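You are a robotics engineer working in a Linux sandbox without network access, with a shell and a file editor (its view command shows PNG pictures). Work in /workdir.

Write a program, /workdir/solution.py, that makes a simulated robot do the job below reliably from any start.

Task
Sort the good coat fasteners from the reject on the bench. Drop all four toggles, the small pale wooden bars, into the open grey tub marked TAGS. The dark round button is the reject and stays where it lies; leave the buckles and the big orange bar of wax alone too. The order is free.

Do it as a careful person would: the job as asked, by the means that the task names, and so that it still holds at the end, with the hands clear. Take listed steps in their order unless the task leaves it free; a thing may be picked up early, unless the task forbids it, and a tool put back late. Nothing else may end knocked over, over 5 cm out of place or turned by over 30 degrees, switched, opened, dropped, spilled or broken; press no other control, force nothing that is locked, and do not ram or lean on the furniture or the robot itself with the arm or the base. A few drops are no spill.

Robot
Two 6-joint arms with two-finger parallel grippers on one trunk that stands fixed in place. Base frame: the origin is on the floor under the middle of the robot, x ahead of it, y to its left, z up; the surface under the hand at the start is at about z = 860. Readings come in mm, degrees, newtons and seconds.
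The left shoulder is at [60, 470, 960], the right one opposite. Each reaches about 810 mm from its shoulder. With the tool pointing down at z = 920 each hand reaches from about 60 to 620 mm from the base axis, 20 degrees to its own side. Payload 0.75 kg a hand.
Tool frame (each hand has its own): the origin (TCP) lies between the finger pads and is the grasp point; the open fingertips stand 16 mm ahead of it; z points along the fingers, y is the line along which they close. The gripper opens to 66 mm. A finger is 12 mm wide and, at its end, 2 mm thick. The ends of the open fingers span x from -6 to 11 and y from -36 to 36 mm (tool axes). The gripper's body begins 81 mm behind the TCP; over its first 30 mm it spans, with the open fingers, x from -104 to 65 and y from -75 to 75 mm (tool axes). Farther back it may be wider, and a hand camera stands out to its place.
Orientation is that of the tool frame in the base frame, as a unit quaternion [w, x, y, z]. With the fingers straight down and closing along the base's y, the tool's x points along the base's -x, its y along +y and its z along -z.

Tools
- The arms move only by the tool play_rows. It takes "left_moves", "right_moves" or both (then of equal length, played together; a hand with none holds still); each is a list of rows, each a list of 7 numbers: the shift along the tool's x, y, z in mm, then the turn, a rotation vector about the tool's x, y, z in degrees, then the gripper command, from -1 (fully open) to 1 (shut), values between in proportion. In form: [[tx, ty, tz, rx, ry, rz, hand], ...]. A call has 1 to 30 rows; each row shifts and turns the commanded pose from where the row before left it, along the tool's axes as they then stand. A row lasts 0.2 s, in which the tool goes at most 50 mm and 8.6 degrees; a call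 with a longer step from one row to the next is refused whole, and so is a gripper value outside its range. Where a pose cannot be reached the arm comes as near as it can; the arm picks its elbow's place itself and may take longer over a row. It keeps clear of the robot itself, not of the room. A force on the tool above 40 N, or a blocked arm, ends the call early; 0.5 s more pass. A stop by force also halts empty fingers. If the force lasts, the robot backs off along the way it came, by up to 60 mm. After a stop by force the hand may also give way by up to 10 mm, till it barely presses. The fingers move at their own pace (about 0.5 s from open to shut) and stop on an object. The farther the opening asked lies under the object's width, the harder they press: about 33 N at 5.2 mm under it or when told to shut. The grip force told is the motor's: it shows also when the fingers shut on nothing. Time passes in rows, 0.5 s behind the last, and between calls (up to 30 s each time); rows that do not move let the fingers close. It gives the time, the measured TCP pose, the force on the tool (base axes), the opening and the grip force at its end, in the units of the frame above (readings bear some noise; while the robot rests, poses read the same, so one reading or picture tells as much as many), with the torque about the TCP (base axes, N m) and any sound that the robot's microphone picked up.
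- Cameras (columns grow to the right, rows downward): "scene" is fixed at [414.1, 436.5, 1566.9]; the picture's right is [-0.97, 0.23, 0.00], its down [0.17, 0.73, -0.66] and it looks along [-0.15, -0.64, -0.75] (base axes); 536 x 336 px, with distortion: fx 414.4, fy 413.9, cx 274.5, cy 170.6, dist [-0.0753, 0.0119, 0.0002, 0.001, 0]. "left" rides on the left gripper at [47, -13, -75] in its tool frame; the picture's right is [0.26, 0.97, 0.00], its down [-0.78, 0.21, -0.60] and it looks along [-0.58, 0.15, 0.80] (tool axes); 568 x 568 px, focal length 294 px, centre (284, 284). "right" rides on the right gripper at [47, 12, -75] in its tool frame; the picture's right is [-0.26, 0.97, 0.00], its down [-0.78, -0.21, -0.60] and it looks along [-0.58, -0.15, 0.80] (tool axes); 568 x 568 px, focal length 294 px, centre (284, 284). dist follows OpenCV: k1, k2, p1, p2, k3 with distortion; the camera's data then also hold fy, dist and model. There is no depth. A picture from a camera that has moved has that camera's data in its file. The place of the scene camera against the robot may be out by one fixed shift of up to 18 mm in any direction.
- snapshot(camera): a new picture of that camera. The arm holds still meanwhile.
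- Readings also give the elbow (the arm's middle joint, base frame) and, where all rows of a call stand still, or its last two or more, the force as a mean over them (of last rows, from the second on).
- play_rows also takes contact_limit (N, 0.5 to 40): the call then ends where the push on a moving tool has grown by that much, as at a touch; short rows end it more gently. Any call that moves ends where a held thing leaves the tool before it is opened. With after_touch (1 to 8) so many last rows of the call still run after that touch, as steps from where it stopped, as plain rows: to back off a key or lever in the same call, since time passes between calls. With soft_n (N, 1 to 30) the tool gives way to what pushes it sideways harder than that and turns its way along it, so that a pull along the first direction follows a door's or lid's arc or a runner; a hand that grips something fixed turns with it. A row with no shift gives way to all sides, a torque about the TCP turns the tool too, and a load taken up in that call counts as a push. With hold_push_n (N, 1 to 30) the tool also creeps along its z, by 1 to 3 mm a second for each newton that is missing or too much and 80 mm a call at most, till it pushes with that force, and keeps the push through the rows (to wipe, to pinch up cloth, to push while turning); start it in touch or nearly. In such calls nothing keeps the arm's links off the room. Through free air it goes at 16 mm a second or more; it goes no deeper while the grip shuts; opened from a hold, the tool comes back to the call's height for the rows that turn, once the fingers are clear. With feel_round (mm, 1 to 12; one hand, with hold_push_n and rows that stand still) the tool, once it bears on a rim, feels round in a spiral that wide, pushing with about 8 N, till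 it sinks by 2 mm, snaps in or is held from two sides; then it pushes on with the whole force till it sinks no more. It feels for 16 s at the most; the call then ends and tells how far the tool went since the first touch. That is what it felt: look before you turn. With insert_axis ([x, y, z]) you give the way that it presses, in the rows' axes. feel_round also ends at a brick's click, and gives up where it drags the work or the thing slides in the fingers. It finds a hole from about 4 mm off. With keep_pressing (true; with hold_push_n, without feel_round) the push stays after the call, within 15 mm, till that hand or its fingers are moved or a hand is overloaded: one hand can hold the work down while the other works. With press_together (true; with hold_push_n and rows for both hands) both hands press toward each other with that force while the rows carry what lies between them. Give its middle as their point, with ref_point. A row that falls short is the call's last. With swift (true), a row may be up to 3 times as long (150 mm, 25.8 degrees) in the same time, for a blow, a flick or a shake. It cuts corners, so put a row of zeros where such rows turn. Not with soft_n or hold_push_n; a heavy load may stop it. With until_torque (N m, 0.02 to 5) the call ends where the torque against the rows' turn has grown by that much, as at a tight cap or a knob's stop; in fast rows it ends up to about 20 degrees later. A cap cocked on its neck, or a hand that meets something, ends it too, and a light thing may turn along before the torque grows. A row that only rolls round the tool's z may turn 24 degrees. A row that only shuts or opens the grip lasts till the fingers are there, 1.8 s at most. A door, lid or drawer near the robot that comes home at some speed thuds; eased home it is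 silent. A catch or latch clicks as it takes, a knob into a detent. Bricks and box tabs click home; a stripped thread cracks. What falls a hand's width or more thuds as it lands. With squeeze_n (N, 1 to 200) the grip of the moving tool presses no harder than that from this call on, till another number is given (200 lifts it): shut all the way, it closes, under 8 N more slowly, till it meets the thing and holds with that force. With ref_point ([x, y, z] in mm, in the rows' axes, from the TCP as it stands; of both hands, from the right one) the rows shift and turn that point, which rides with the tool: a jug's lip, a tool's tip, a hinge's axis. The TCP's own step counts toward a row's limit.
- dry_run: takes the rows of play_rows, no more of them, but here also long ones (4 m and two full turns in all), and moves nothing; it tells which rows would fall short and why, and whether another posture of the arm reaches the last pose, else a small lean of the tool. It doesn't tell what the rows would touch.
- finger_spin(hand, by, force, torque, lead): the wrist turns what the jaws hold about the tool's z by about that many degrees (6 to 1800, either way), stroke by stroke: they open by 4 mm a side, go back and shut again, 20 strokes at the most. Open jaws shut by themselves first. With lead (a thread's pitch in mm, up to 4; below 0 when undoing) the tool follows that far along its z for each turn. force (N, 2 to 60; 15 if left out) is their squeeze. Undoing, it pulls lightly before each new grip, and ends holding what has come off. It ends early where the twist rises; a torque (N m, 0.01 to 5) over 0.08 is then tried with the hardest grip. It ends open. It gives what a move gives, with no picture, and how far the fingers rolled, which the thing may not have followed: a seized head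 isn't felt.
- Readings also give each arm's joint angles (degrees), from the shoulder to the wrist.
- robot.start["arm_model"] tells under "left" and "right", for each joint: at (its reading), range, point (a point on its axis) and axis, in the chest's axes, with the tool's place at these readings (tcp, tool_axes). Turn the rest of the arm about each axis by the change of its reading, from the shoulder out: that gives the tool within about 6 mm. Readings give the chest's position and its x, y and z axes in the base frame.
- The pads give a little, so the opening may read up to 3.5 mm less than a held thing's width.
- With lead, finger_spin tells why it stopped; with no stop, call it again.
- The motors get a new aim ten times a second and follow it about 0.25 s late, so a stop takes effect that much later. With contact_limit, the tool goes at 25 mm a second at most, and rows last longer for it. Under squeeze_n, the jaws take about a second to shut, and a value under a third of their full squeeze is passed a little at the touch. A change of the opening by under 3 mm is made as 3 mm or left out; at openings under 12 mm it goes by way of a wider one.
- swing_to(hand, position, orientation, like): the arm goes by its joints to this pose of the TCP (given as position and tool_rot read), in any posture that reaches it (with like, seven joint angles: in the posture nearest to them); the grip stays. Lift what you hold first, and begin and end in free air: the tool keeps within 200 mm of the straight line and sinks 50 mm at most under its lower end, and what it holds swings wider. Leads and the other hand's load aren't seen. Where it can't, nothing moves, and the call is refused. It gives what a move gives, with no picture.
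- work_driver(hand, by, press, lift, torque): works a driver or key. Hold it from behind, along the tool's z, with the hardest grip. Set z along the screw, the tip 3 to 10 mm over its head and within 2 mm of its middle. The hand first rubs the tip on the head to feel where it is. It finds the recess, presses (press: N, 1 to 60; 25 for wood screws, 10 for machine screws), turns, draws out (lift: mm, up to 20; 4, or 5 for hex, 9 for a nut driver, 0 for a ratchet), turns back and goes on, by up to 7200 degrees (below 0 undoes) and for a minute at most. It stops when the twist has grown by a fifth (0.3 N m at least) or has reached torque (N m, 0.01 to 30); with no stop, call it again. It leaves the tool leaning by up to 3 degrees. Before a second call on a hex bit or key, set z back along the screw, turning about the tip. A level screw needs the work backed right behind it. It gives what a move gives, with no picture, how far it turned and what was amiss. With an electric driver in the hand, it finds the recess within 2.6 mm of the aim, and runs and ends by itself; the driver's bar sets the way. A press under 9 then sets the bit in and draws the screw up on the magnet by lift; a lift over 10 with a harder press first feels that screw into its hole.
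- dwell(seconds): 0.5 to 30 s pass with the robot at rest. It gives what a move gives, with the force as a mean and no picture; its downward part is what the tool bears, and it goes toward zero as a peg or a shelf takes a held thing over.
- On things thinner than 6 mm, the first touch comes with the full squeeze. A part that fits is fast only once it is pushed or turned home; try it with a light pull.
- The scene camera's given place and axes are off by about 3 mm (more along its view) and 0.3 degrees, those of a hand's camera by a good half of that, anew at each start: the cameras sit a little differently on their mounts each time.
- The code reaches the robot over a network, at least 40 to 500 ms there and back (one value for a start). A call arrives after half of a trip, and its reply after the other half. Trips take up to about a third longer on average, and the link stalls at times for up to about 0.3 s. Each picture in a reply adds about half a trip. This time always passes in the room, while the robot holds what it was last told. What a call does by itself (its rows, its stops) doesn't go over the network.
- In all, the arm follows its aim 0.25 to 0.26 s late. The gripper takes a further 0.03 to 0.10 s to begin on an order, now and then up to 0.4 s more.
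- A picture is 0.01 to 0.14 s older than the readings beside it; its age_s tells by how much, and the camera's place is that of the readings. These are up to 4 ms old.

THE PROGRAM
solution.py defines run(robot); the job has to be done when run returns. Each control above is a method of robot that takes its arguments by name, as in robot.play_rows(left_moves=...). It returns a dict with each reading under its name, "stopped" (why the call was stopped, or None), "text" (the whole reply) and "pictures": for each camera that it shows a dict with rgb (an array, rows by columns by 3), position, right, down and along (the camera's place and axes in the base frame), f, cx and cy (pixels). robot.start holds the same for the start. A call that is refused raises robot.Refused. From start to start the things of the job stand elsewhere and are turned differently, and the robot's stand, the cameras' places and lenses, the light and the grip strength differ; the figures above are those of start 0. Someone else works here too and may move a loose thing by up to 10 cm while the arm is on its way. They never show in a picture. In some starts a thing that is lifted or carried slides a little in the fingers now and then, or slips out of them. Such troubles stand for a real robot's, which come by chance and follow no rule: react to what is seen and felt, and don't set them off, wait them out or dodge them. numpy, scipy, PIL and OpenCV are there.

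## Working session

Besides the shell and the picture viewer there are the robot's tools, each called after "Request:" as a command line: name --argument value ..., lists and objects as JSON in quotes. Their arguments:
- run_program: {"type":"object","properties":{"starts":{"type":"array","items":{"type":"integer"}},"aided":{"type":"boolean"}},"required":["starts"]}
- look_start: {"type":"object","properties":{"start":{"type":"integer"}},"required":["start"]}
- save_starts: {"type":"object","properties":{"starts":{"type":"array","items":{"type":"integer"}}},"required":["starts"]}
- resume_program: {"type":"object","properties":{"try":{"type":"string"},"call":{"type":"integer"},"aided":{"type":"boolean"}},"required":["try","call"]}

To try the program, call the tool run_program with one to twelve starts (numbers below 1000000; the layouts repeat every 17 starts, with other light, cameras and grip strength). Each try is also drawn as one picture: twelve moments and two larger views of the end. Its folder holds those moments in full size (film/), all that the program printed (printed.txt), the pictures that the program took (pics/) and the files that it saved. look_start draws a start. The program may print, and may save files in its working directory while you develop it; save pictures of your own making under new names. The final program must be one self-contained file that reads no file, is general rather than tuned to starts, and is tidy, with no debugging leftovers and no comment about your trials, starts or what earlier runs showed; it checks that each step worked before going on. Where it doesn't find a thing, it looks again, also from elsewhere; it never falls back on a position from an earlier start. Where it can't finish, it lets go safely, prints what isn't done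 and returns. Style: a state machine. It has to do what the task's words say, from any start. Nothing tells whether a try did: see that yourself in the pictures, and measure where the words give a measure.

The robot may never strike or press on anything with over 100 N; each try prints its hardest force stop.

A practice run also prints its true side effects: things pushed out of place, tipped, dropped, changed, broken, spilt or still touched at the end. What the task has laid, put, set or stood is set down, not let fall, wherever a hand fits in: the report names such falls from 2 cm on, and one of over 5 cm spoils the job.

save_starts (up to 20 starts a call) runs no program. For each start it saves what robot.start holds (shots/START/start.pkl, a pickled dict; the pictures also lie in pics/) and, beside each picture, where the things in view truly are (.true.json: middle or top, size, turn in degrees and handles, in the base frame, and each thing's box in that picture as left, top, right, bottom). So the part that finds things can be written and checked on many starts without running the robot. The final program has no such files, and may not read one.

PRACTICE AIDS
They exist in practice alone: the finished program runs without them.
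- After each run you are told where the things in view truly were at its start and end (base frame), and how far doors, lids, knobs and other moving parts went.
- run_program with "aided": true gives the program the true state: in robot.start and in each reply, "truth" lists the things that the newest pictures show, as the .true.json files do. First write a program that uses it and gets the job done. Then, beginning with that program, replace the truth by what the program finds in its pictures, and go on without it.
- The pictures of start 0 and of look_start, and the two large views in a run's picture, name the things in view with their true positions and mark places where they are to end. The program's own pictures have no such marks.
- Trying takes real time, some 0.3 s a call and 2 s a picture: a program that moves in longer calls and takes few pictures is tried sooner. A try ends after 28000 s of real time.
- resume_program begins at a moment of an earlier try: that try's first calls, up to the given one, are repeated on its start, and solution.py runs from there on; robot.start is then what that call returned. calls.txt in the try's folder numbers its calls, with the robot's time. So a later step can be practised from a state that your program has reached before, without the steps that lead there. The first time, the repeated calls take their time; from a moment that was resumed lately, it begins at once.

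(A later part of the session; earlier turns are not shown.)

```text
  false left s8 [ 160.   446.5 -155. ] 0.09
  false left s8 [-161.5  582.5 -155. ] 0.09
  false left s8 [ 141.  442. -155.] 0.08
  false left s8 [ 130.5  438.5 -155. ] 0.08
  false left s8 [ 107.   430.5 -155. ] 0.08
  false left s8 [ -63.5  326.5 -155. ] 0.08
  false left s8 [  57.5  413.5 -155. ] 0.08
  false left s8 [  77.5  419.5 -155. ] 0.07
  false left s8 [  -4.  674. -155.] 0.07
  false left s8 [-207.5  446.5 -155. ] 0.07
  false left s8 [  65.5  244.  -155. ] 0.07
  false left s8 [-206.5  410.  -155. ] 0.07
  false left s8 [  23.   402.5 -155. ] 0.07
  false left s8 [-204.5  518.5 -155. ] 0.06
  false left s8 [  23.5  273.  -155. ] 0.06
  false left s8 [-147.  393. -155.] 0.06
 time 29.7602756023407
   [355.0, -213.0, 865.0] right 7 tri err [ 2.5 -3.9 -0.8] plane err [ 2.5 -3.5  0. ]
   [295.0, -180.0, 865.0] right 8 tri err [ 0.5 -4.6  0.3] plane err [ 1.8 -3.5  0. ]
   [321.0, 69.0, 865.0] left 3 tri err [ 4.4  0.1 -8. ] plane err [4. 0. 0.]
   [436.0, 94.0, 865.0] left 8 tri err [ 5.1 -1.8 -1. ] plane err [ 4.  -0.5  0. ]
   [436.0, 94.0, 865.0] right 4 tri err [ -2.4 -10.9   9.4] plane err [ 3.5 -4.5  0. ]
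2 True 3.0079245567321777
[-0.6 -0.1 -0.2 -0.3  0.7  0.5] [ 1.4 -0.5 -0.2]
[ 1.6  0.1 -0.3 -3.3 -2.4 -1.7] [-1.2 -0.2  0.1]
  false right s0 [-253.5   73.5 -155. ] 0.14
  false right s0 [-239.   79. -155.] 0.13
  false right s0 [-235.5 -253.  -155. ] 0.1
  false right s0 [-236.5 -193.  -155. ] 0.09
  false right s0 [-158.5  -79.5 -155. ] 0.09
  false right s0 [-245.    44.5 -155. ] 0.08
  false right s0 [-237.  -170.5 -155. ] 0.08
  false right s0 [-238.  -220.5 -155. ] 0.08
  false right s0 [-237.  -150.5 -155. ] 0.08
  false right s0 [-197.   54. -155.] 0.07
  false right s1 [-234. -265. -155.] 0.1
  false right s1 [-191.5   58.5 -155. ] 0.08
  false right s1 [-236.5 -195.5 -155. ] 0.08
  false right s1 [-113.    59.5 -155. ] 0.06
  false right s1 [-233.5 -310.  -155. ] 0.06
  false right s2 [-237.5 -196.  -155. ] 0.08
  false right s2 [ -19.   76. -155.] 0.08
  false right s2 [-238. -136. -155.] 0.07
  false right s2 [-195.   55. -155.] 0.06
  false right s2 [ -59. -168. -155.] 0.06
  false right s3 [-241.5   70.  -155. ] 0.14
  false right s3 [-243.    82.5 -155. ] 0.1
  false right s3 [-238.5 -193.5 -155. ] 0.1
  false right s3 [-239.5 -166.  -155. ] 0.09
  false right s3 [-245.   41. -155.] 0.08
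  false right s3 [ -19.5   72.5 -155. ] 0.08
  false right s3 [-129.  377. -155.] 0.08
  false right s3 [-176.5 -286.5 -155. ] 0.08
  false right s3 [-129.5 -148.5 -155. ] 0.07
  false right s3 [-238.  -134.5 -155. ] 0.07
  false right s3 [-114.   53. -155.] 0.07
  false right s3 [-138.5  170.  -155. ] 0.06
  false right s3 [-195.   55. -155.] 0.06
  false right s3 [-135.5 -103.  -155. ] 0.06
  false right s3 [-114.   343.5 -155. ] 0.06
  false right s4 [ 152.9   35.1 -147. ] 0.17
  false right s4 [-236.   78. -155.] 0.13
  false right s4 [ -33. -185. -155.] 0.1
  false right s4 [ -19.   75. -155.] 0.09
  false right s4 [-101.5 -132.5 -155. ] 0.08
  false right s4 [ -40.  -37. -155.] 0.07
  false right s4 [ -63. -162. -155.] 0.07
  false right s5 [-209.   -72.5 -155. ] 0.15
  false right s5 [-196.5  -91.5 -155. ] 0.14
  false right s5 [-135.5  194.  -155. ] 0.09
  false right s5 [-240.   79. -155.] 0.09
  false right s5 [ -18.5   73.  -155. ] 0.08
  false right s5 [-146.5  170.  -155. ] 0.07
  false right s5 [-195.5   53.  -155. ] 0.06
  false right s5 [-135.  -181.5 -155. ] 0.06
  false right s6 [  60.  126. -155.] 0.11
  false right s6 [ -18.   72. -155.] 0.09
  false right s6 [-238.5  348.5 -155. ] 0.09
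  false right s6 [  29.5   96.  -155. ] 0.07
  false right s6 [  21.   87. -155.] 0.07
  false right s7 [-235.   79. -155.] 0.13
  false right s7 [-241.5 -220.5 -155. ] 0.11
  false right s7 [-238.5 -235.5 -155. ] 0.11
  false right s7 [-240.5 -200.  -155. ] 0.1
  false right s7 [ -19.5   74.5 -155. ] 0.09
  false right s7 [-239.5 -172.5 -155. ] 0.09
  false right s7 [-252.   41. -155.] 0.09
  false right s7 [-239.5 -184.  -155. ] 0.09
  false right s7 [-238.  -256.5 -155. ] 0.09
  false right s7 [-238. -158. -155.] 0.09
  false right s7 [-195.5   53.  -155. ] 0.07
  false right s7 [-193.5  251.  -155. ] 0.07
  false right s7 [-234. -310. -155.] 0.06
  false right s8 [  31.5  127.5 -155. ] 0.18
  false right s8 [  70.   147.5 -155. ] 0.15
  false right s8 [ -13.    94.5 -155. ] 0.12
  false right s8 [ -44.5   79.  -155. ] 0.09
  false right s8 [-240.    78.5 -155. ] 0.09
  false right s8 [-194.5   56.  -155. ] 0.07
  false right s8 [-238.  -134.5 -155. ] 0.07
  false right s8 [ -99.5   33.5 -155. ] 0.06
  false left s0 [-197.   540.5 -155. ] 0.22
  false left s0 [-174.5  541.  -155. ] 0.19
  false left s0 [-196.5  431.  -155. ] 0.19
  false left s0 [-191.   406.5 -155. ] 0.17
  false left s0 [   1.  507. -155.] 0.15
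  false left s0 [  32.5  508.5 -155. ] 0.15
  false left s0 [-239.5  348.  -155. ] 0.14
  false left s0 [-256.   238.5 -155. ] 0.08
  false left s0 [-150.  430. -155.] 0.08
  false left s0 [-248.5  315.5 -155. ] 0.08
  false left s0 [-242.5  233.  -155. ] 0.07
  false left s0 [-212.  455. -155.] 0.07
  false left s1 [-193.5  425.5 -155. ] 0.25
  false left s1 [-194.   442.5 -155. ] 0.24
  false left s1 [ -15.5  515.  -155. ] 0.15
  false left s1 [ -88.   352.5 -155. ] 0.09
  false left s1 [-189.5  198.5 -155. ] 0.07
< truncated lines 342-513 >
....] 0.07
  false right s4 [ 108.5  393.5 -155. ] 0.07
  false right s4 [ 189.6   30.5 -147. ] 0.07
  false right s4 [  62.5  302.  -155. ] 0.06
  false right s4 [ 166.7   29.5 -147. ] 0.06
  false right s4 [ 113.5  419.  -155. ] 0.06
  false right s4 [ 156.    27.1 -147. ] 0.06
  false right s4 [ 132.9   27.6 -147. ] 0.06
  false right s5 [ -47.5  -13.  -155. ] 0.14
  false right s5 [ -46.5   13.5 -155. ] 0.09
  false right s5 [ -46.   -47.5 -155. ] 0.09
  false right s5 [-221.   72. -155.] 0.09
  false right s5 [ -58.5 -228.5 -155. ] 0.08
  false right s5 [-231.5   90.5 -155. ] 0.08
  false right s5 [ -96.5 -168.5 -155. ] 0.08
  false right s5 [-108.5 -142.  -155. ] 0.08
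  false right s5 [  42.7   51.1 -147. ] 0.08
  false right s5 [  28.5  293.5 -155. ] 0.07
  false right s5 [ -73.  -203.5 -155. ] 0.06
  false right s6 [-110.5 -143.5 -155. ] 0.12
  false right s6 [ -45.5  -57.  -155. ] 0.09
  false right s6 [ -58. -178. -155.] 0.08
  false right s6 [  59.5  118.5 -155. ] 0.08
  false right s6 [ -45.5   13.  -155. ] 0.08
  false right s6 [ -86.5 -163.5 -155. ] 0.06
  false right s7 [ -47.5  -15.5 -155. ] 0.12
  false right s7 [  40.   99. -155.] 0.1
  false right s7 [  56.   147.5 -155. ] 0.09
  false right s7 [ -46.  -50. -155.] 0.09
  false right s7 [ -48.    12.5 -155. ] 0.08
  false right s7 [  56.5  166.5 -155. ] 0.08
  false right s7 [-145.5 -168.5 -155. ] 0.07
  false right s8 [  30.9   50.8 -147. ] 0.1
  false right s8 [ -47.5   13.  -155. ] 0.09
  false right s8 [  45.1   53.3 -147. ] 0.09
  false right s8 [-145.5 -157.  -155. ] 0.06
  false left s0 [-171.5  422.5 -155. ] 0.24
  false left s0 [-213.5  280.5 -155. ] 0.16
  false left s0 [-131.5  194.5 -155. ] 0.15
  false left s0 [ -34.5  614.  -155. ] 0.13
  false left s0 [ -95.  177. -155.] 0.09
  false left s0 [-206.  428. -155.] 0.08
  false left s0 [  60.5  353.5 -155. ] 0.07
  false left s0 [-206.5  445.  -155. ] 0.06
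  false left s0 [-209.5  303.  -155. ] 0.06
  false left s0 [-185.   211.5 -155. ] 0.06
  false left s1 [-168.5  523.5 -155. ] 0.26
  false left s1 [-168.5  540.5 -155. ] 0.26
  false left s1 [ -27.  553. -155.] 0.11
  false left s1 [ 286.  489. -155.] 0.09
  false left s1 [ -10.5  501.5 -155. ] 0.08
  false left s1 [ 293.  455. -155.] 0.08
  false left s1 [  24.  129. -155.] 0.08
  false left s1 [-158.  556. -155.] 0.08
  false left s1 [-115.   226.5 -155. ] 0.07
  false left s1 [  57.  339. -155.] 0.07
  false left s1 [  55.   201.5 -155. ] 0.06
  false left s1 [ 245.5  464.5 -155. ] 0.06
  false left s2 [-169.5  413.  -155. ] 0.27
  false left s2 [  58.5   62.  -155. ] 0.17
  false left s2 [ -26.   573.5 -155. ] 0.16
  false left s2 [-131.5  202.  -155. ] 0.16
  false left s2 [  27.  134. -155.] 0.11
  false left s2 [-122.5  174.  -155. ] 0.1
  false left s2 [  35.   116.5 -155. ] 0.1
  false left s2 [  -9.  521. -155.] 0.09
  false left s2 [ -16.5  508.  -155. ] 0.09
  false left s2 [-109.  177. -155.] 0.08
  false left s2 [  10.   183.5 -155. ] 0.08
  false left s2 [-120.   164.5 -155. ] 0.07
  false left s2 [-159.  448. -155.] 0.07
  false left s2 [ 290.5  144.  -155. ] 0.06
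  false left s2 [   6.5  532.  -155. ] 0.06
  false left s2 [-114.  214. -155.] 0.06
  false left s3 [-243.5  285.  -155. ] 0.12
  false left s3 [-197.    64.5 -155. ] 0.1
  false left s3 [-159.5  444.5 -155. ] 0.09
  false left s3 [-208.   443.5 -155. ] 0.08
  false left s3 [-208.   104.5 -155. ] 0.08
  false left s3 [-210.   299.5 -155. ] 0.08
  false left s3 [-184.   -6. -155.] 0.08
  false left s3 [-209.   399.5 -155. ] 0.08
  false left s3 [-190.5  475.5 -155. ] 0.07
  false left s3 [-144.5  551.5 -155. ] 0.07
  false left s3 [ -53.5  537.  -155. ] 0.07
  false left s3 [-186.5    8.5 -155. ] 0.06
  false left s3 [-211.   487.5 -155. ] 0.06
  false left s3 [-236.  463. -155.] 0.06
  false left s3 [-115.   213.5 -155. ] 0.06
  false left s4 [ -74. -184. -155.] 0.09
  false left s4 [ 257.5   40.  -155. ] 0.08
  false left s4 [-101.5  -73.5 -155. ] 0.08
  false left s4 [-107.  -33. -155.] 0.08
  false left s4 [-114.5  214.  -155. ] 0.07
  false left s4 [ 273.5   68.  -155. ] 0.07
  false left s4 [ -74.  -171.5 -155. ] 0.07
  false left s4 [ -47.   -69.5 -155. ] 0.07
  false left s4 [-100.5  -50.5 -155. ] 0.07
  false left s4 [-152.   163.5 -155. ] 0.06
  false left s4 [ -13.   444.5 -155. ] 0.06
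  false left s5 [  -9.   500.5 -155. ] 0.15
  false left s5 [ 289.   481.5 -155. ] 0.14
  false left s5 [ 243.5  464.5 -155. ] 0.13
  false left s5 [-101.5  179.5 -155. ] 0.11
  false left s5 [  31.  510. -155.] 0.09
  false left s5 [-135.5  199.5 -155. ] 0.07
  false left s5 [ 161.5  408.  -155. ] 0.07
  false left s5 [ 199.  437. -155.] 0.07
  false left s5 [ 176.   414.5 -155. ] 0.07
  false left s5 [-113.5  214.  -155. ] 0.07
  false left s5 [ 253.   267.5 -155. ] 0.06
  false left s5 [ -90.5  173.  -155. ] 0.06
  false left s5 [ -73.5  498.5 -155. ] 0.06
  false left s5 [ 187.5  418.5 -155. ] 0.06
  false left s6 [-108.5  178.  -155. ] 0.09
  false left s6 [ 215.   431.5 -155. ] 0.08
  false left s6 [ 198.   435.5 -155. ] 0.07
  false left s6 [ 245.   407.5 -155. ] 0.06
  false left s7 [ -20.5  508.  -155. ] 0.15
  false left s7 [ -15.  566. -155.] 0.12
  false left s7 [-108.5  176.  -155. ] 0.11
  false left s7 [  63.5   86.  -155. ] 0.08
  false left s7 [-235.5  564.  -155. ] 0.08
  false left s7 [  50.5  126.  -155. ] 0.08
  false left s7 [ -27.5  637.  -155. ] 0.07
  false left s7 [-208.   523.5 -155. ] 0.07
  false left s7 [-147.  389. -155.] 0.06
  false left s7 [-114.  214. -155.] 0.06
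  false left s7 [-208.  509. -155.] 0.06
  false left s8 [-187.  452. -155.] 0.22
  false left s8 [-177.5  446.5 -155. ] 0.2
  false left s8 [ -16.  580. -155.] 0.19
  false left s8 [-102.   178.5 -155. ] 0.12
  false left s8 [-161.5  467.  -155. ] 0.1
  false left s8 [ -12.5  509.5 -155. ] 0.09
  false left s8 [-208.   464.5 -155. ] 0.09
  false left s8 [-159.5  444.5 -155. ] 0.09
  false left s8 [-127.5  168.5 -155. ] 0.08
  false left s8 [-210.5  299.  -155. ] 0.08
  false left s8 [  28.5   97.  -155. ] 0.08
  false left s8 [  55.5  220.  -155. ] 0.07
  false left s8 [ 211.5  397.5 -155. ] 0.07
  false left s8 [-137.5  199.  -155. ] 0.07
  false left s8 [-114.5  213.  -155. ] 0.07
  false left s8 [ 228.   405.5 -155. ] 0.07
  false left s8 [-157.5  408.  -155. ] 0.07
  false left s8 [-208.  426. -155.] 0.06
  false left s8 [  63.5  345.  -155. ] 0.06
  false left s8 [ 189.5  393.  -155. ] 0.06
  false left s8 [ 114.5  178.5 -155. ] 0.06
  false left s8 [  66.  216. -155.] 0.06
 time 32.928335666656494
   [416.0, -190.0, 865.0] left 3 tri err [-10.9  21.9  30. ] plane err [ 1.5 -9.   0. ]
   [416.0, -190.0, 865.0] right 13 tri err [-3.1  1.8  4. ] plane err [-1.  -3.5  0. ]
   [258.0, -72.0, 865.0] right 4 tri err [ 6.4 -3.1  4.8] plane err [ 5.8 -2.5  0. ]
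   [344.0, 38.0, 865.0] left 9 tri err [-2.1 -4.6  3.8] plane err [ 1.5 -5.   0. ]
   [344.0, 38.0, 865.0] right 3 tri err [ -5.2 -11.2  27.3] plane err [-1.  -2.5  0. ]
   [231.0, 140.0, 865.0] left 5 tri err [-2.  -1.7 -5.8] plane err [ 2. -4.  0.]
13 True 3.2221686840057373
[ 1.3  0.4  0.  -2.1 -2.6 -0.6] [ 0.1 -0.5 -0.4]
[-0.1  0.5 -0.  -1.8  1.4 -0.8] [-1.9 -0.9  0.6]
  false right s0 [-188.  -11. -155.] 0.12
  false right s0 [-113.5  -46.  -155. ] 0.1
  false right s0 [-153.  109. -155.] 0.06
  false right s0 [-151.  -61. -155.] 0.06
  false right s0 [-175.5  -51.5 -155. ] 0.06
  false right s1 [-109.   20. -155.] 0.12
  false right s1 [-229.5   15.  -155. ] 0.07
  false right s1 [-162.5  -20.  -155. ] 0.07
  false right s1 [-129.5  167.5 -155. ] 0.06
  false right s1 [ -78.5   94.  -155. ] 0.06
  false right s2 [-101.5 -150.  -155. ] 0.09
  false right s2 [-162.5  -18.  -155. ] 0.08
  false right s2 [ -28.5   63.  -155. ] 0.08
  false right s2 [ -84.5  288.  -155. ] 0.08
  false right s2 [ -99.5 -138.  -155. ] 0.07
  false right s2 [-141.    34.5 -155. ] 0.07
  false right s2 [-216.   174.5 -155. ] 0.07
  false right s2 [-191.5  255.  -155. ] 0.06
  false right s2 [ -75.5 -199.5 -155. ] 0.06
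  false right s3 [-115.5  -47.5 -155. ] 0.12
  false right s3 [-161.5  -38.  -155. ] 0.07
  false right s3 [ -29.5   65.  -155. ] 0.07
  false right s3 [-135.   30. -155.] 0.06
  false right s4 [-181.  408. -155.] 0.22
  false right s4 [  15.5  503.  -155. ] 0.19
  false right s4 [   7.5  480.  -155. ] 0.14
  false right s4 [ -29.    63.5 -155. ] 0.1
  false right s4 [  -3.5  530.5 -155. ] 0.1
  false right s4 [ -26.5  511.5 -155. ] 0.09
  false right s4 [-160.5  444.  -155. ] 0.07
  false right s4 [ -85.5   15.5 -155. ] 0.07
  false right s4 [  28.5  296.  -155. ] 0.07
  false right s4 [  22.5   59.5 -155. ] 0.07
  false right s4 [-163.  -18. -155.] 0.07
  false right s4 [ -19.5  504.5 -155. ] 0.07
  false right s4 [ -50.    66.5 -155. ] 0.06
  false right s4 [-141.   35. -155.] 0.06
  false right s4 [-230.   189.5 -155. ] 0.06
  false right s4 [-198.    -4.5 -155. ] 0.06
  false right s5 [-197.  -128.5 -155. ] 0.12
  false right s5 [-112. -198. -155.] 0.11
  false right s5 [-198.5 -115.5 -155. ] 0.09
  false right s5 [ -56.5 -198.  -155. ] 0.08
  false right s5 [-140.5   34.  -155. ] 0.07
  false right s5 [ -28.5   61.  -155. ] 0.07
  false right s5 [-186. -123. -155.] 0.07
  false right s5 [ -77.  -189.5 -155. ] 0.06
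  false right s5 [-203.  159. -155.] 0.06
  false right s6 [-155.5 -123.  -155. ] 0.14
  false right s6 [ -12.5   87.  -155. ] 0.09
  false right s6 [ -26.5   61.5 -155. ] 0.09
  false right s6 [-246.5  -77.  -155. ] 0.07
  false right s7 [-258.5  128.5 -155. ] 0.09
  false right s7 [ -79.5  307.  -155. ] 0.09
  false right s7 [ -66.5  308.  -155. ] 0.08
  false right s7 [-229.   192.5 -155. ] 0.08
  false right s7 [ -28.5   61.5 -155. ] 0.07
  false right s7 [ -43.5  278.  -155. ] 0.06
  false right s7 [-142.    37.5 -155. ] 0.06
  false right s8 [-185.5  185.5 -155. ] 0.16
  false right s8 [ -53.5  103.  -155. ] 0.12
  false right s8 [ -99.5   23.  -155. ] 0.12
  false right s8 [ -77.    99.5 -155. ] 0.06
  false right s8 [-126.    49.5 -155. ] 0.06
  false left s0 [-196.   432.5 -155. ] 0.25
  false left s0 [-175.  425. -155.] 0.21
  false left s0 [-195.  539. -155.] 0.2
  false left s0 [-173.   533.5 -155. ] 0.17
  false left s0 [-183.   549.5 -155. ] 0.16
  false left s0 [-167.5  407.  -155. ] 0.15
  false left s0 [-186.   441.5 -155. ] 0.12
  false left s0 [-162.5  449.5 -155. ] 0.1
  false left s0 [  27.  487. -155.] 0.07
  false left s0 [  62.  378. -155.] 0.06
  false left s0 [-169.5  386.5 -155. ] 0.06
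  false left s1 [-223.  411. -155.] 0.16
  false left s1 [   7.5  495.  -155. ] 0.14
  false left s1 [ -41.   255.5 -155. ] 0.14
  false left s1 [ -45.  269. -155.] 0.13
  false left s1 [ -18.   625.5 -155. ] 0.1
  false left s1 [ -12.5  494.  -155. ] 0.08
  false left s1 [-206.5  434.  -155. ] 0.06
  false left s2 [-197.  160. -155.] 0.17
  false left s2 [  10.  529. -155.] 0.14
  false left s2 [ -63.5   75.5 -155. ] 0.12
  false left s2 [-160.   449.5 -155. ] 0.08
  false left s2 [ -80.5  249.  -155. ] 0.08
  false left s2 [-210.  403. -155.] 0.07
  false left s2 [-210.   448.5 -155. ] 0.07
  false left s2 [ -77.5   90.  -155. ] 0.07
  false left s2 [-207.   430.5 -155. ] 0.06
  false left s3 [-183.5  547.  -155. ] 0.22
  false left s3 [-173.  424. -155.] 0.21
  false left s3 [-196.5  424.5 -155. ] 0.19
  false left s3 [-170.  185. -155.] 0.08
  false left s3 [-153.5  163.  -155. ] 0.08
  false left s3 [-192.  479. -155.] 0.07
  false left s3 [-208.   409.5 -155. ] 0.07
  false left s3 [-210.   445.5 -155. ] 0.07
  false left s3 [-253.5   89.5 -155. ] 0.06
  false left s3 [-149.5  424.5 -155. ] 0.06
  false left s4 [-172.5  432.  -155. ] 0.2
  false left s4 [-187.   -10.5 -155. ] 0.2
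  false left s4 [-223.  409. -155.] 0.18
  false left s4 [-221.  191. -155.] 0.13
  false left s4 [-168.5  -46.5 -155. ] 0.1
  false left s4 [-149.  465. -155.] 0.1
  false left s4 [-108. -144. -155.] 0.09
  false left s4 [ -37.   60. -155.] 0.08
  false left s4 [-105.5   12.5 -155. ] 0.07
  false left s4 [ -70.5  541.  -155. ] 0.07
  false left s4 [ -55.5  269.  -155. ] 0.06
  false left s4 [-191.    35.5 -155. ] 0.06
  false left s4 [-190.  169. -155.] 0.06
  false left s5 [-173.5  527.  -155. ] 0.27
  false left s5 [-219.  436. -155.] 0.16
  false left s5 [ -12.5  510.  -155. ] 0.15
  false left s5 [  16.5  527.5 -155. ] 0.13
  false left s5 [  57.  442. -155.] 0.09
  false left s5 [-100.5   91.5 -155. ] 0.08
  false left s5 [ -54.   265.5 -155. ] 0.08
  false left s5 [ -44.   264.5 -155. ] 0.07
  false left s5 [-111.5  120.5 -155. ] 0.07
  false left s5 [-122.   139.5 -155. ] 0.07
  false left s5 [  11.   412.5 -155. ] 0.06
  false left s5 [ -37.5   62.  -155. ] 0.06
  false left s5 [-145.   550.5 -155. ] 0.06
  false left s6 [  63.5  250.  -155. ] 0.16
  false left s6 [   0.5  498.5 -155. ] 0.16
  false left s6 [-158.5  519.5 -155. ] 0.12
  false left s6 [ -53.  264. -155.] 0.11
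  false left s6 [ -14.5  498.5 -155. ] 0.1
  false left s6 [-159.   450.5 -155. ] 0.08
  false left s6 [-140.5  513.  -155. ] 0.08
  false left s6 [ -41.   260.5 -155. ] 0.07
  false left s6 [ -24.5  546.5 -155. ] 0.07
  false left s6 [-235.  471. -155.] 0.06
  false left s6 [-207.   415.5 -155. ] 0.06
  false left s6 [  10.  301. -155.] 0.06
  false left s7 [-196.5  431.  -155. ] 0.23
  false left s7 [-173.5  424.5 -155. ] 0.19
  false left s7 [  -6.5  508.  -155. ] 0.18
  false left s7 [  16.  515. -155.] 0.13
  false left s7 [-219.   190.5 -155. ] 0.13
  false left s7 [-199.5  112.  -155. ] 0.07
  false left s7 [-227.5  204.5 -155. ] 0.07
  false left s7 [-192.   171.5 -155. ] 0.07
  false left s7 [-208.   441.5 -155. ] 0.07
  false left s7 [-207.5  416.5 -155. ] 0.06
  false left s8 [-173.  424. -155.] 0.21
  false left s8 [-194.5  424.  -155. ] 0.2
  false left s8 [-194.  532. -155.] 0.19
  false left s8 [-220.  562. -155.] 0.18
  false left s8 [-172.   530.5 -155. ] 0.16
  false left s8 [ -13.5  511.5 -155. ] 0.14
  false left s8 [ -40.5  278.  -155. ] 0.13
  false left s8 [  33.  544. -155.] 0.12
  false left s8 [  -1.5  262.5 -155. ] 0.12
  false left s8 [   3.5  578.5 -155. ] 0.1
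  false left s8 [ -11.  259. -155.] 0.1
  false left s8 [ 113.5  435.5 -155. ] 0.09
  false left s8 [ 126.  438. -155.] 0.09
  false left s8 [-237.5  532.5 -155. ] 0.07
  false left s8 [  51.5  420.5 -155. ] 0.07
  false left s8 [ 101.5  436.  -155. ] 0.07
  false left s8 [ -56.   269.5 -155. ] 0.07
  false left s8 [-210.  448. -155.] 0.07
  false left s8 [-160.5  545.  -155. ] 0.06
  false left s8 [  65.5  427.  -155. ] 0.06
 time 30.278149127960205
   [440.0, -178.0, 865.0] right 9 tri err [-0.4 -4.7 -2.4] plane err [-1.5 -5.5  0. ]
   [363.0, -199.0, 865.0] right 9 tri err [-2.7 -4.6  2.1] plane err [-1.5 -4.5  0. ]
   [497.0, 78.0, 865.0] left 10 tri err [ 1.6 -2.   5.5] plane err [ 3.5 -3.5  0. ]
   [357.0, -26.0, 865.0] right 4 tri err [ -8.5 -11.   31.7] plane err [-2.5 -4.2  0. ]
[ 6.1  6.8 10.7 14.5] [ 5.4  5.7 27.4]
```

View /workdir/dev/m1.png

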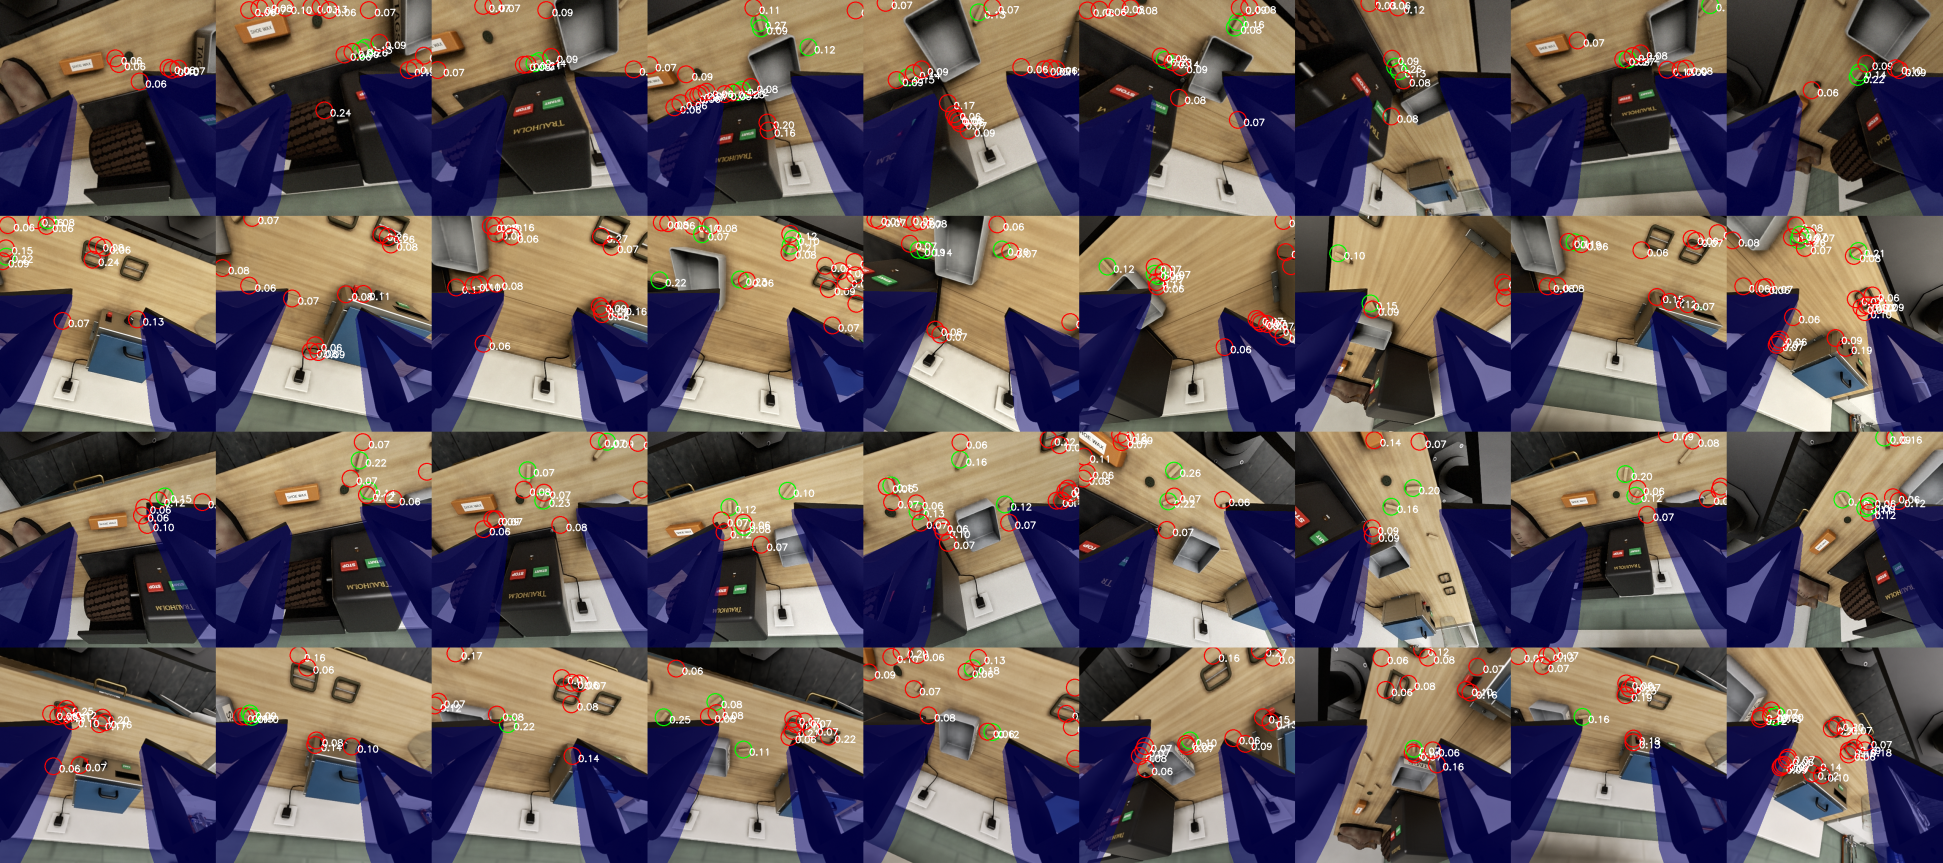

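```bash
cd /workdir; ls; ls src dev runs; cat src/a_base.py
```

```text
dev
pics
runs
shots
solution.py
src
start0
dev:
L0.pkl
L2.pkl
ba.py
ba0.pkl
ba2.pkl
ba2.py
cal4_0.pkl
cal4_13.pkl
cal4_2.pkl
cal4_7.pkl
det0.py
evt.py
exp2.py
exp3.py
fleft.png
fright.png
geo.py
kin.py
lib.py
m.py
m1.png
m2.png
mont.py
pairs0.pkl
pairs2.pkl
truth.py

runs:
002_start0
002_start2
003_start0
003_start2
003_start9
004_start0
004_start13
004_start2
004_start7

src:
a_base.py
b_see.py
"""Drops the four wooden toggles on the bench into the grey tub and leaves everything else alone.

The hand cameras survey the bench and, from the same pictures, measure the arms' joint offsets.
A state machine then fetches one toggle at a time along collision-checked paths, looks again
before every grasp and every release, and ends by counting the toggles in the tub.
Units are millimetres and degrees; poses are in the base frame.
"""
import itertools
from dataclasses import dataclass

import cv2
import numpy as np
from scipy import ndimage
from scipy.optimize import least_squares
from scipy.sparse.csgraph import shortest_path
from scipy.spatial.transform import Rotation

BENCH_Z = 860.0
TOGGLE_COUNT = 4
TOGGLE_SIZE = np.array([40.0, 12.0, 10.0])
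TUB_SIZE = np.array([140.0, 110.0, 60.0])
TUB_WALL = 3.0
FULL_OPENING = 66.0
TIP_REACH = 16.0
SEARCH_AREA = ((150.0, -480.0), (760.0, 480.0))

# Cross-sections of a finger: z in the tool's frame, half width along x, thickness along y.
FINGER = np.array([(15, 5, 2), (6, 8, 5), (-7, 12, 9), (-21, 16, 13), (-37, 21, 19), (-55, 28, 22), (-72, 24, 22)])
# Spheres round the rail, both cameras and the wrist: x, y, z in the tool's frame, and radius.
HAND = np.array([*((0, y, -96, 28) for y in (-62, -31, 0, 31, 62)), (20, 0, -110, 25), (53, -13, -84, 16),
                 (53, 13, -84, 16), (-45, 0, -115, 25), (-82, 0, -105, 32), (0, 0, -140, 38), (0, 0, -175, 40),
                 (0, 0, -205, 45)])

UP = np.array([0.0, 0.0, 1.0])
POINTING_DOWN = np.diag([-1.0, 1.0, -1.0])


# ---------------------------------------------------------------- geometry

def unit(v):
    v = np.asarray(v, float)
    return v / np.linalg.norm(v, axis=-1, keepdims=True)


def turn(axis, degrees):
    """Rotation matrices about axes; both arguments broadcast."""
    vec = np.asarray(axis, float) * np.radians(degrees)[..., None]
    return Rotation.from_rotvec(vec.reshape(-1, 3)).as_matrix().reshape(*vec.shape, 3)


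def apply(rot, v):
    return (rot @ np.asarray(v)[..., None])[..., 0]


def inverse(rot):
    return np.swapaxes(rot, -1, -2)


def angle_about(axis, a, b):
    """Degrees by which a must turn about axis to point like b."""
    return np.degrees(np.arctan2(np.cross(a, b) @ axis, np.sum(a * b, -1) - (a @ axis) * (b @ axis)))


def wrap(degrees, period=360.0):
    return (degrees + period / 2) % period - period / 2


def combinations_of(*values):
    """One array per argument, together running through all their combinations."""
    return [grid.ravel() for grid in np.meshgrid(*values, indexing="ij")]


def tool_axes(yaw, lean=0.0, toward=0.0):
    """The tool pointing down, turned by yaw, its fingers then swung by lean toward a compass angle."""
    return turn(turn(UP, toward)[..., 1], -np.asarray(lean)) @ turn(UP, yaw) @ POINTING_DOWN


@dataclass(eq=False)
class Box:
    """An upright box, turned about the vertical by yaw."""
    centre: np.ndarray
    size: np.ndarray
    yaw: float = 0.0

    @classmethod
    def between(cls, low, high):
        return cls(np.add(low, high) / 2, np.subtract(high, low))

    def local(self, points):
        return (points - self.centre) @ turn(UP, self.yaw)

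    def world(self, points):
        return points @ turn(UP, self.yaw).T + self.centre

    def corners(self):
        return self.world(np.array(list(itertools.product((-0.5, 0.5), repeat=3))) * self.size)

    def distance(self, points):
        """Signed distance to the surface."""
        beyond = np.abs(self.local(points)) - self.size / 2
        return np.linalg.norm(np.maximum(beyond, 0), axis=-1) + np.minimum(beyond.max(-1), 0)

    def covers(self, point, margin=0.0):
        """Whether the point lies over or under the box's footprint."""
        return bool(np.all(np.abs(self.local(point)[:2]) < self.size[:2] / 2 + margin))

    def gap_to(self, other):
        return float(np.linalg.norm((self.centre - other.centre)[:2]))


class Kinematics:
    """Forward and inverse kinematics of one arm with a spherical wrist."""
    JOINTS = [0, 1, 3, 4, 5, 6]

    def __init__(self, model, chest, chest_axes):
        frame = np.array(chest_axes, float).T
        self.at = np.array(model["at"])[self.JOINTS]
        self.limits = np.array(model["range"])[self.JOINTS]
        self.points = np.array(model["point"])[self.JOINTS] @ frame.T + chest
        self.axes = unit(np.array(model["axis"])[self.JOINTS] @ frame.T)
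        self.tcp = frame @ model["tcp"] + chest
        self.tool = Rotation.from_matrix(frame @ np.array(model["tool_axes"]).T).as_matrix()

    def forward(self, q):
        """The TCP, the tool's axes and the places of the six joints."""
        q = np.asarray(q, float)
        rot, shift, joints = np.eye(3), np.zeros(q.shape[:-1] + (3,)), []
        for j, (axis, point) in enumerate(zip(self.axes, self.points)):
            joints.append(apply(rot, point) + shift)
            rot = rot @ turn(axis, q[..., j] - self.at[j])
            shift = joints[-1] - apply(rot, point)
        return apply(rot, self.tcp) + shift, rot @ self.tool, np.stack(joints, -2)

    def solve(self, pos, rot):
        """Elbow-up joint angles for tool poses; out of reach, the elbow comes out straight."""
        shoulder, elbow, wrist = self.points[[1, 2, 4]]
        upper, fore = elbow - shoulder, wrist - elbow
        a, b = np.linalg.norm(upper), np.linalg.norm(fore)
        goal = pos + apply(rot @ self.tool.T, wrist - self.tcp) - shoulder
        waist = angle_about(self.axes[0], wrist - shoulder, goal)
        cosine = np.clip((np.sum(goal ** 2, -1) - a * a - b * b) / (2 * a * b), -1, 1)
        bend = np.degrees(np.arccos(cosine)) - angle_about(self.axes[2], upper, fore)
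        lift = angle_about(self.axes[1], upper + apply(turn(self.axes[2], bend), fore),
                           apply(turn(self.axes[0], -waist), goal))
        angles = [waist, lift, bend]
        rest = inverse(turn(self.axes[0], waist) @ turn(self.axes[1], lift) @ turn(self.axes[2], bend)) @ rot
        for axis, column in zip(self.axes[3:], (2, 2, 0)):
            angles.append(angle_about(axis, self.tool[:, column], rest[..., column]))
            rest = turn(axis, -angles[-1]) @ rest
        return wrap(np.stack(angles, -1) + self.at)

    def comfortable(self, q):
        """Whether postures keep off the joint limits, the straight elbow and the straight wrist."""
        low, high = self.limits[:, 0] + 7, self.limits[:, 1] - 7
        low[2], low[3], high[3], low[4] = 30, -85, 85, 15
        return np.all((q > low) & (q < high), axis=-1)
```

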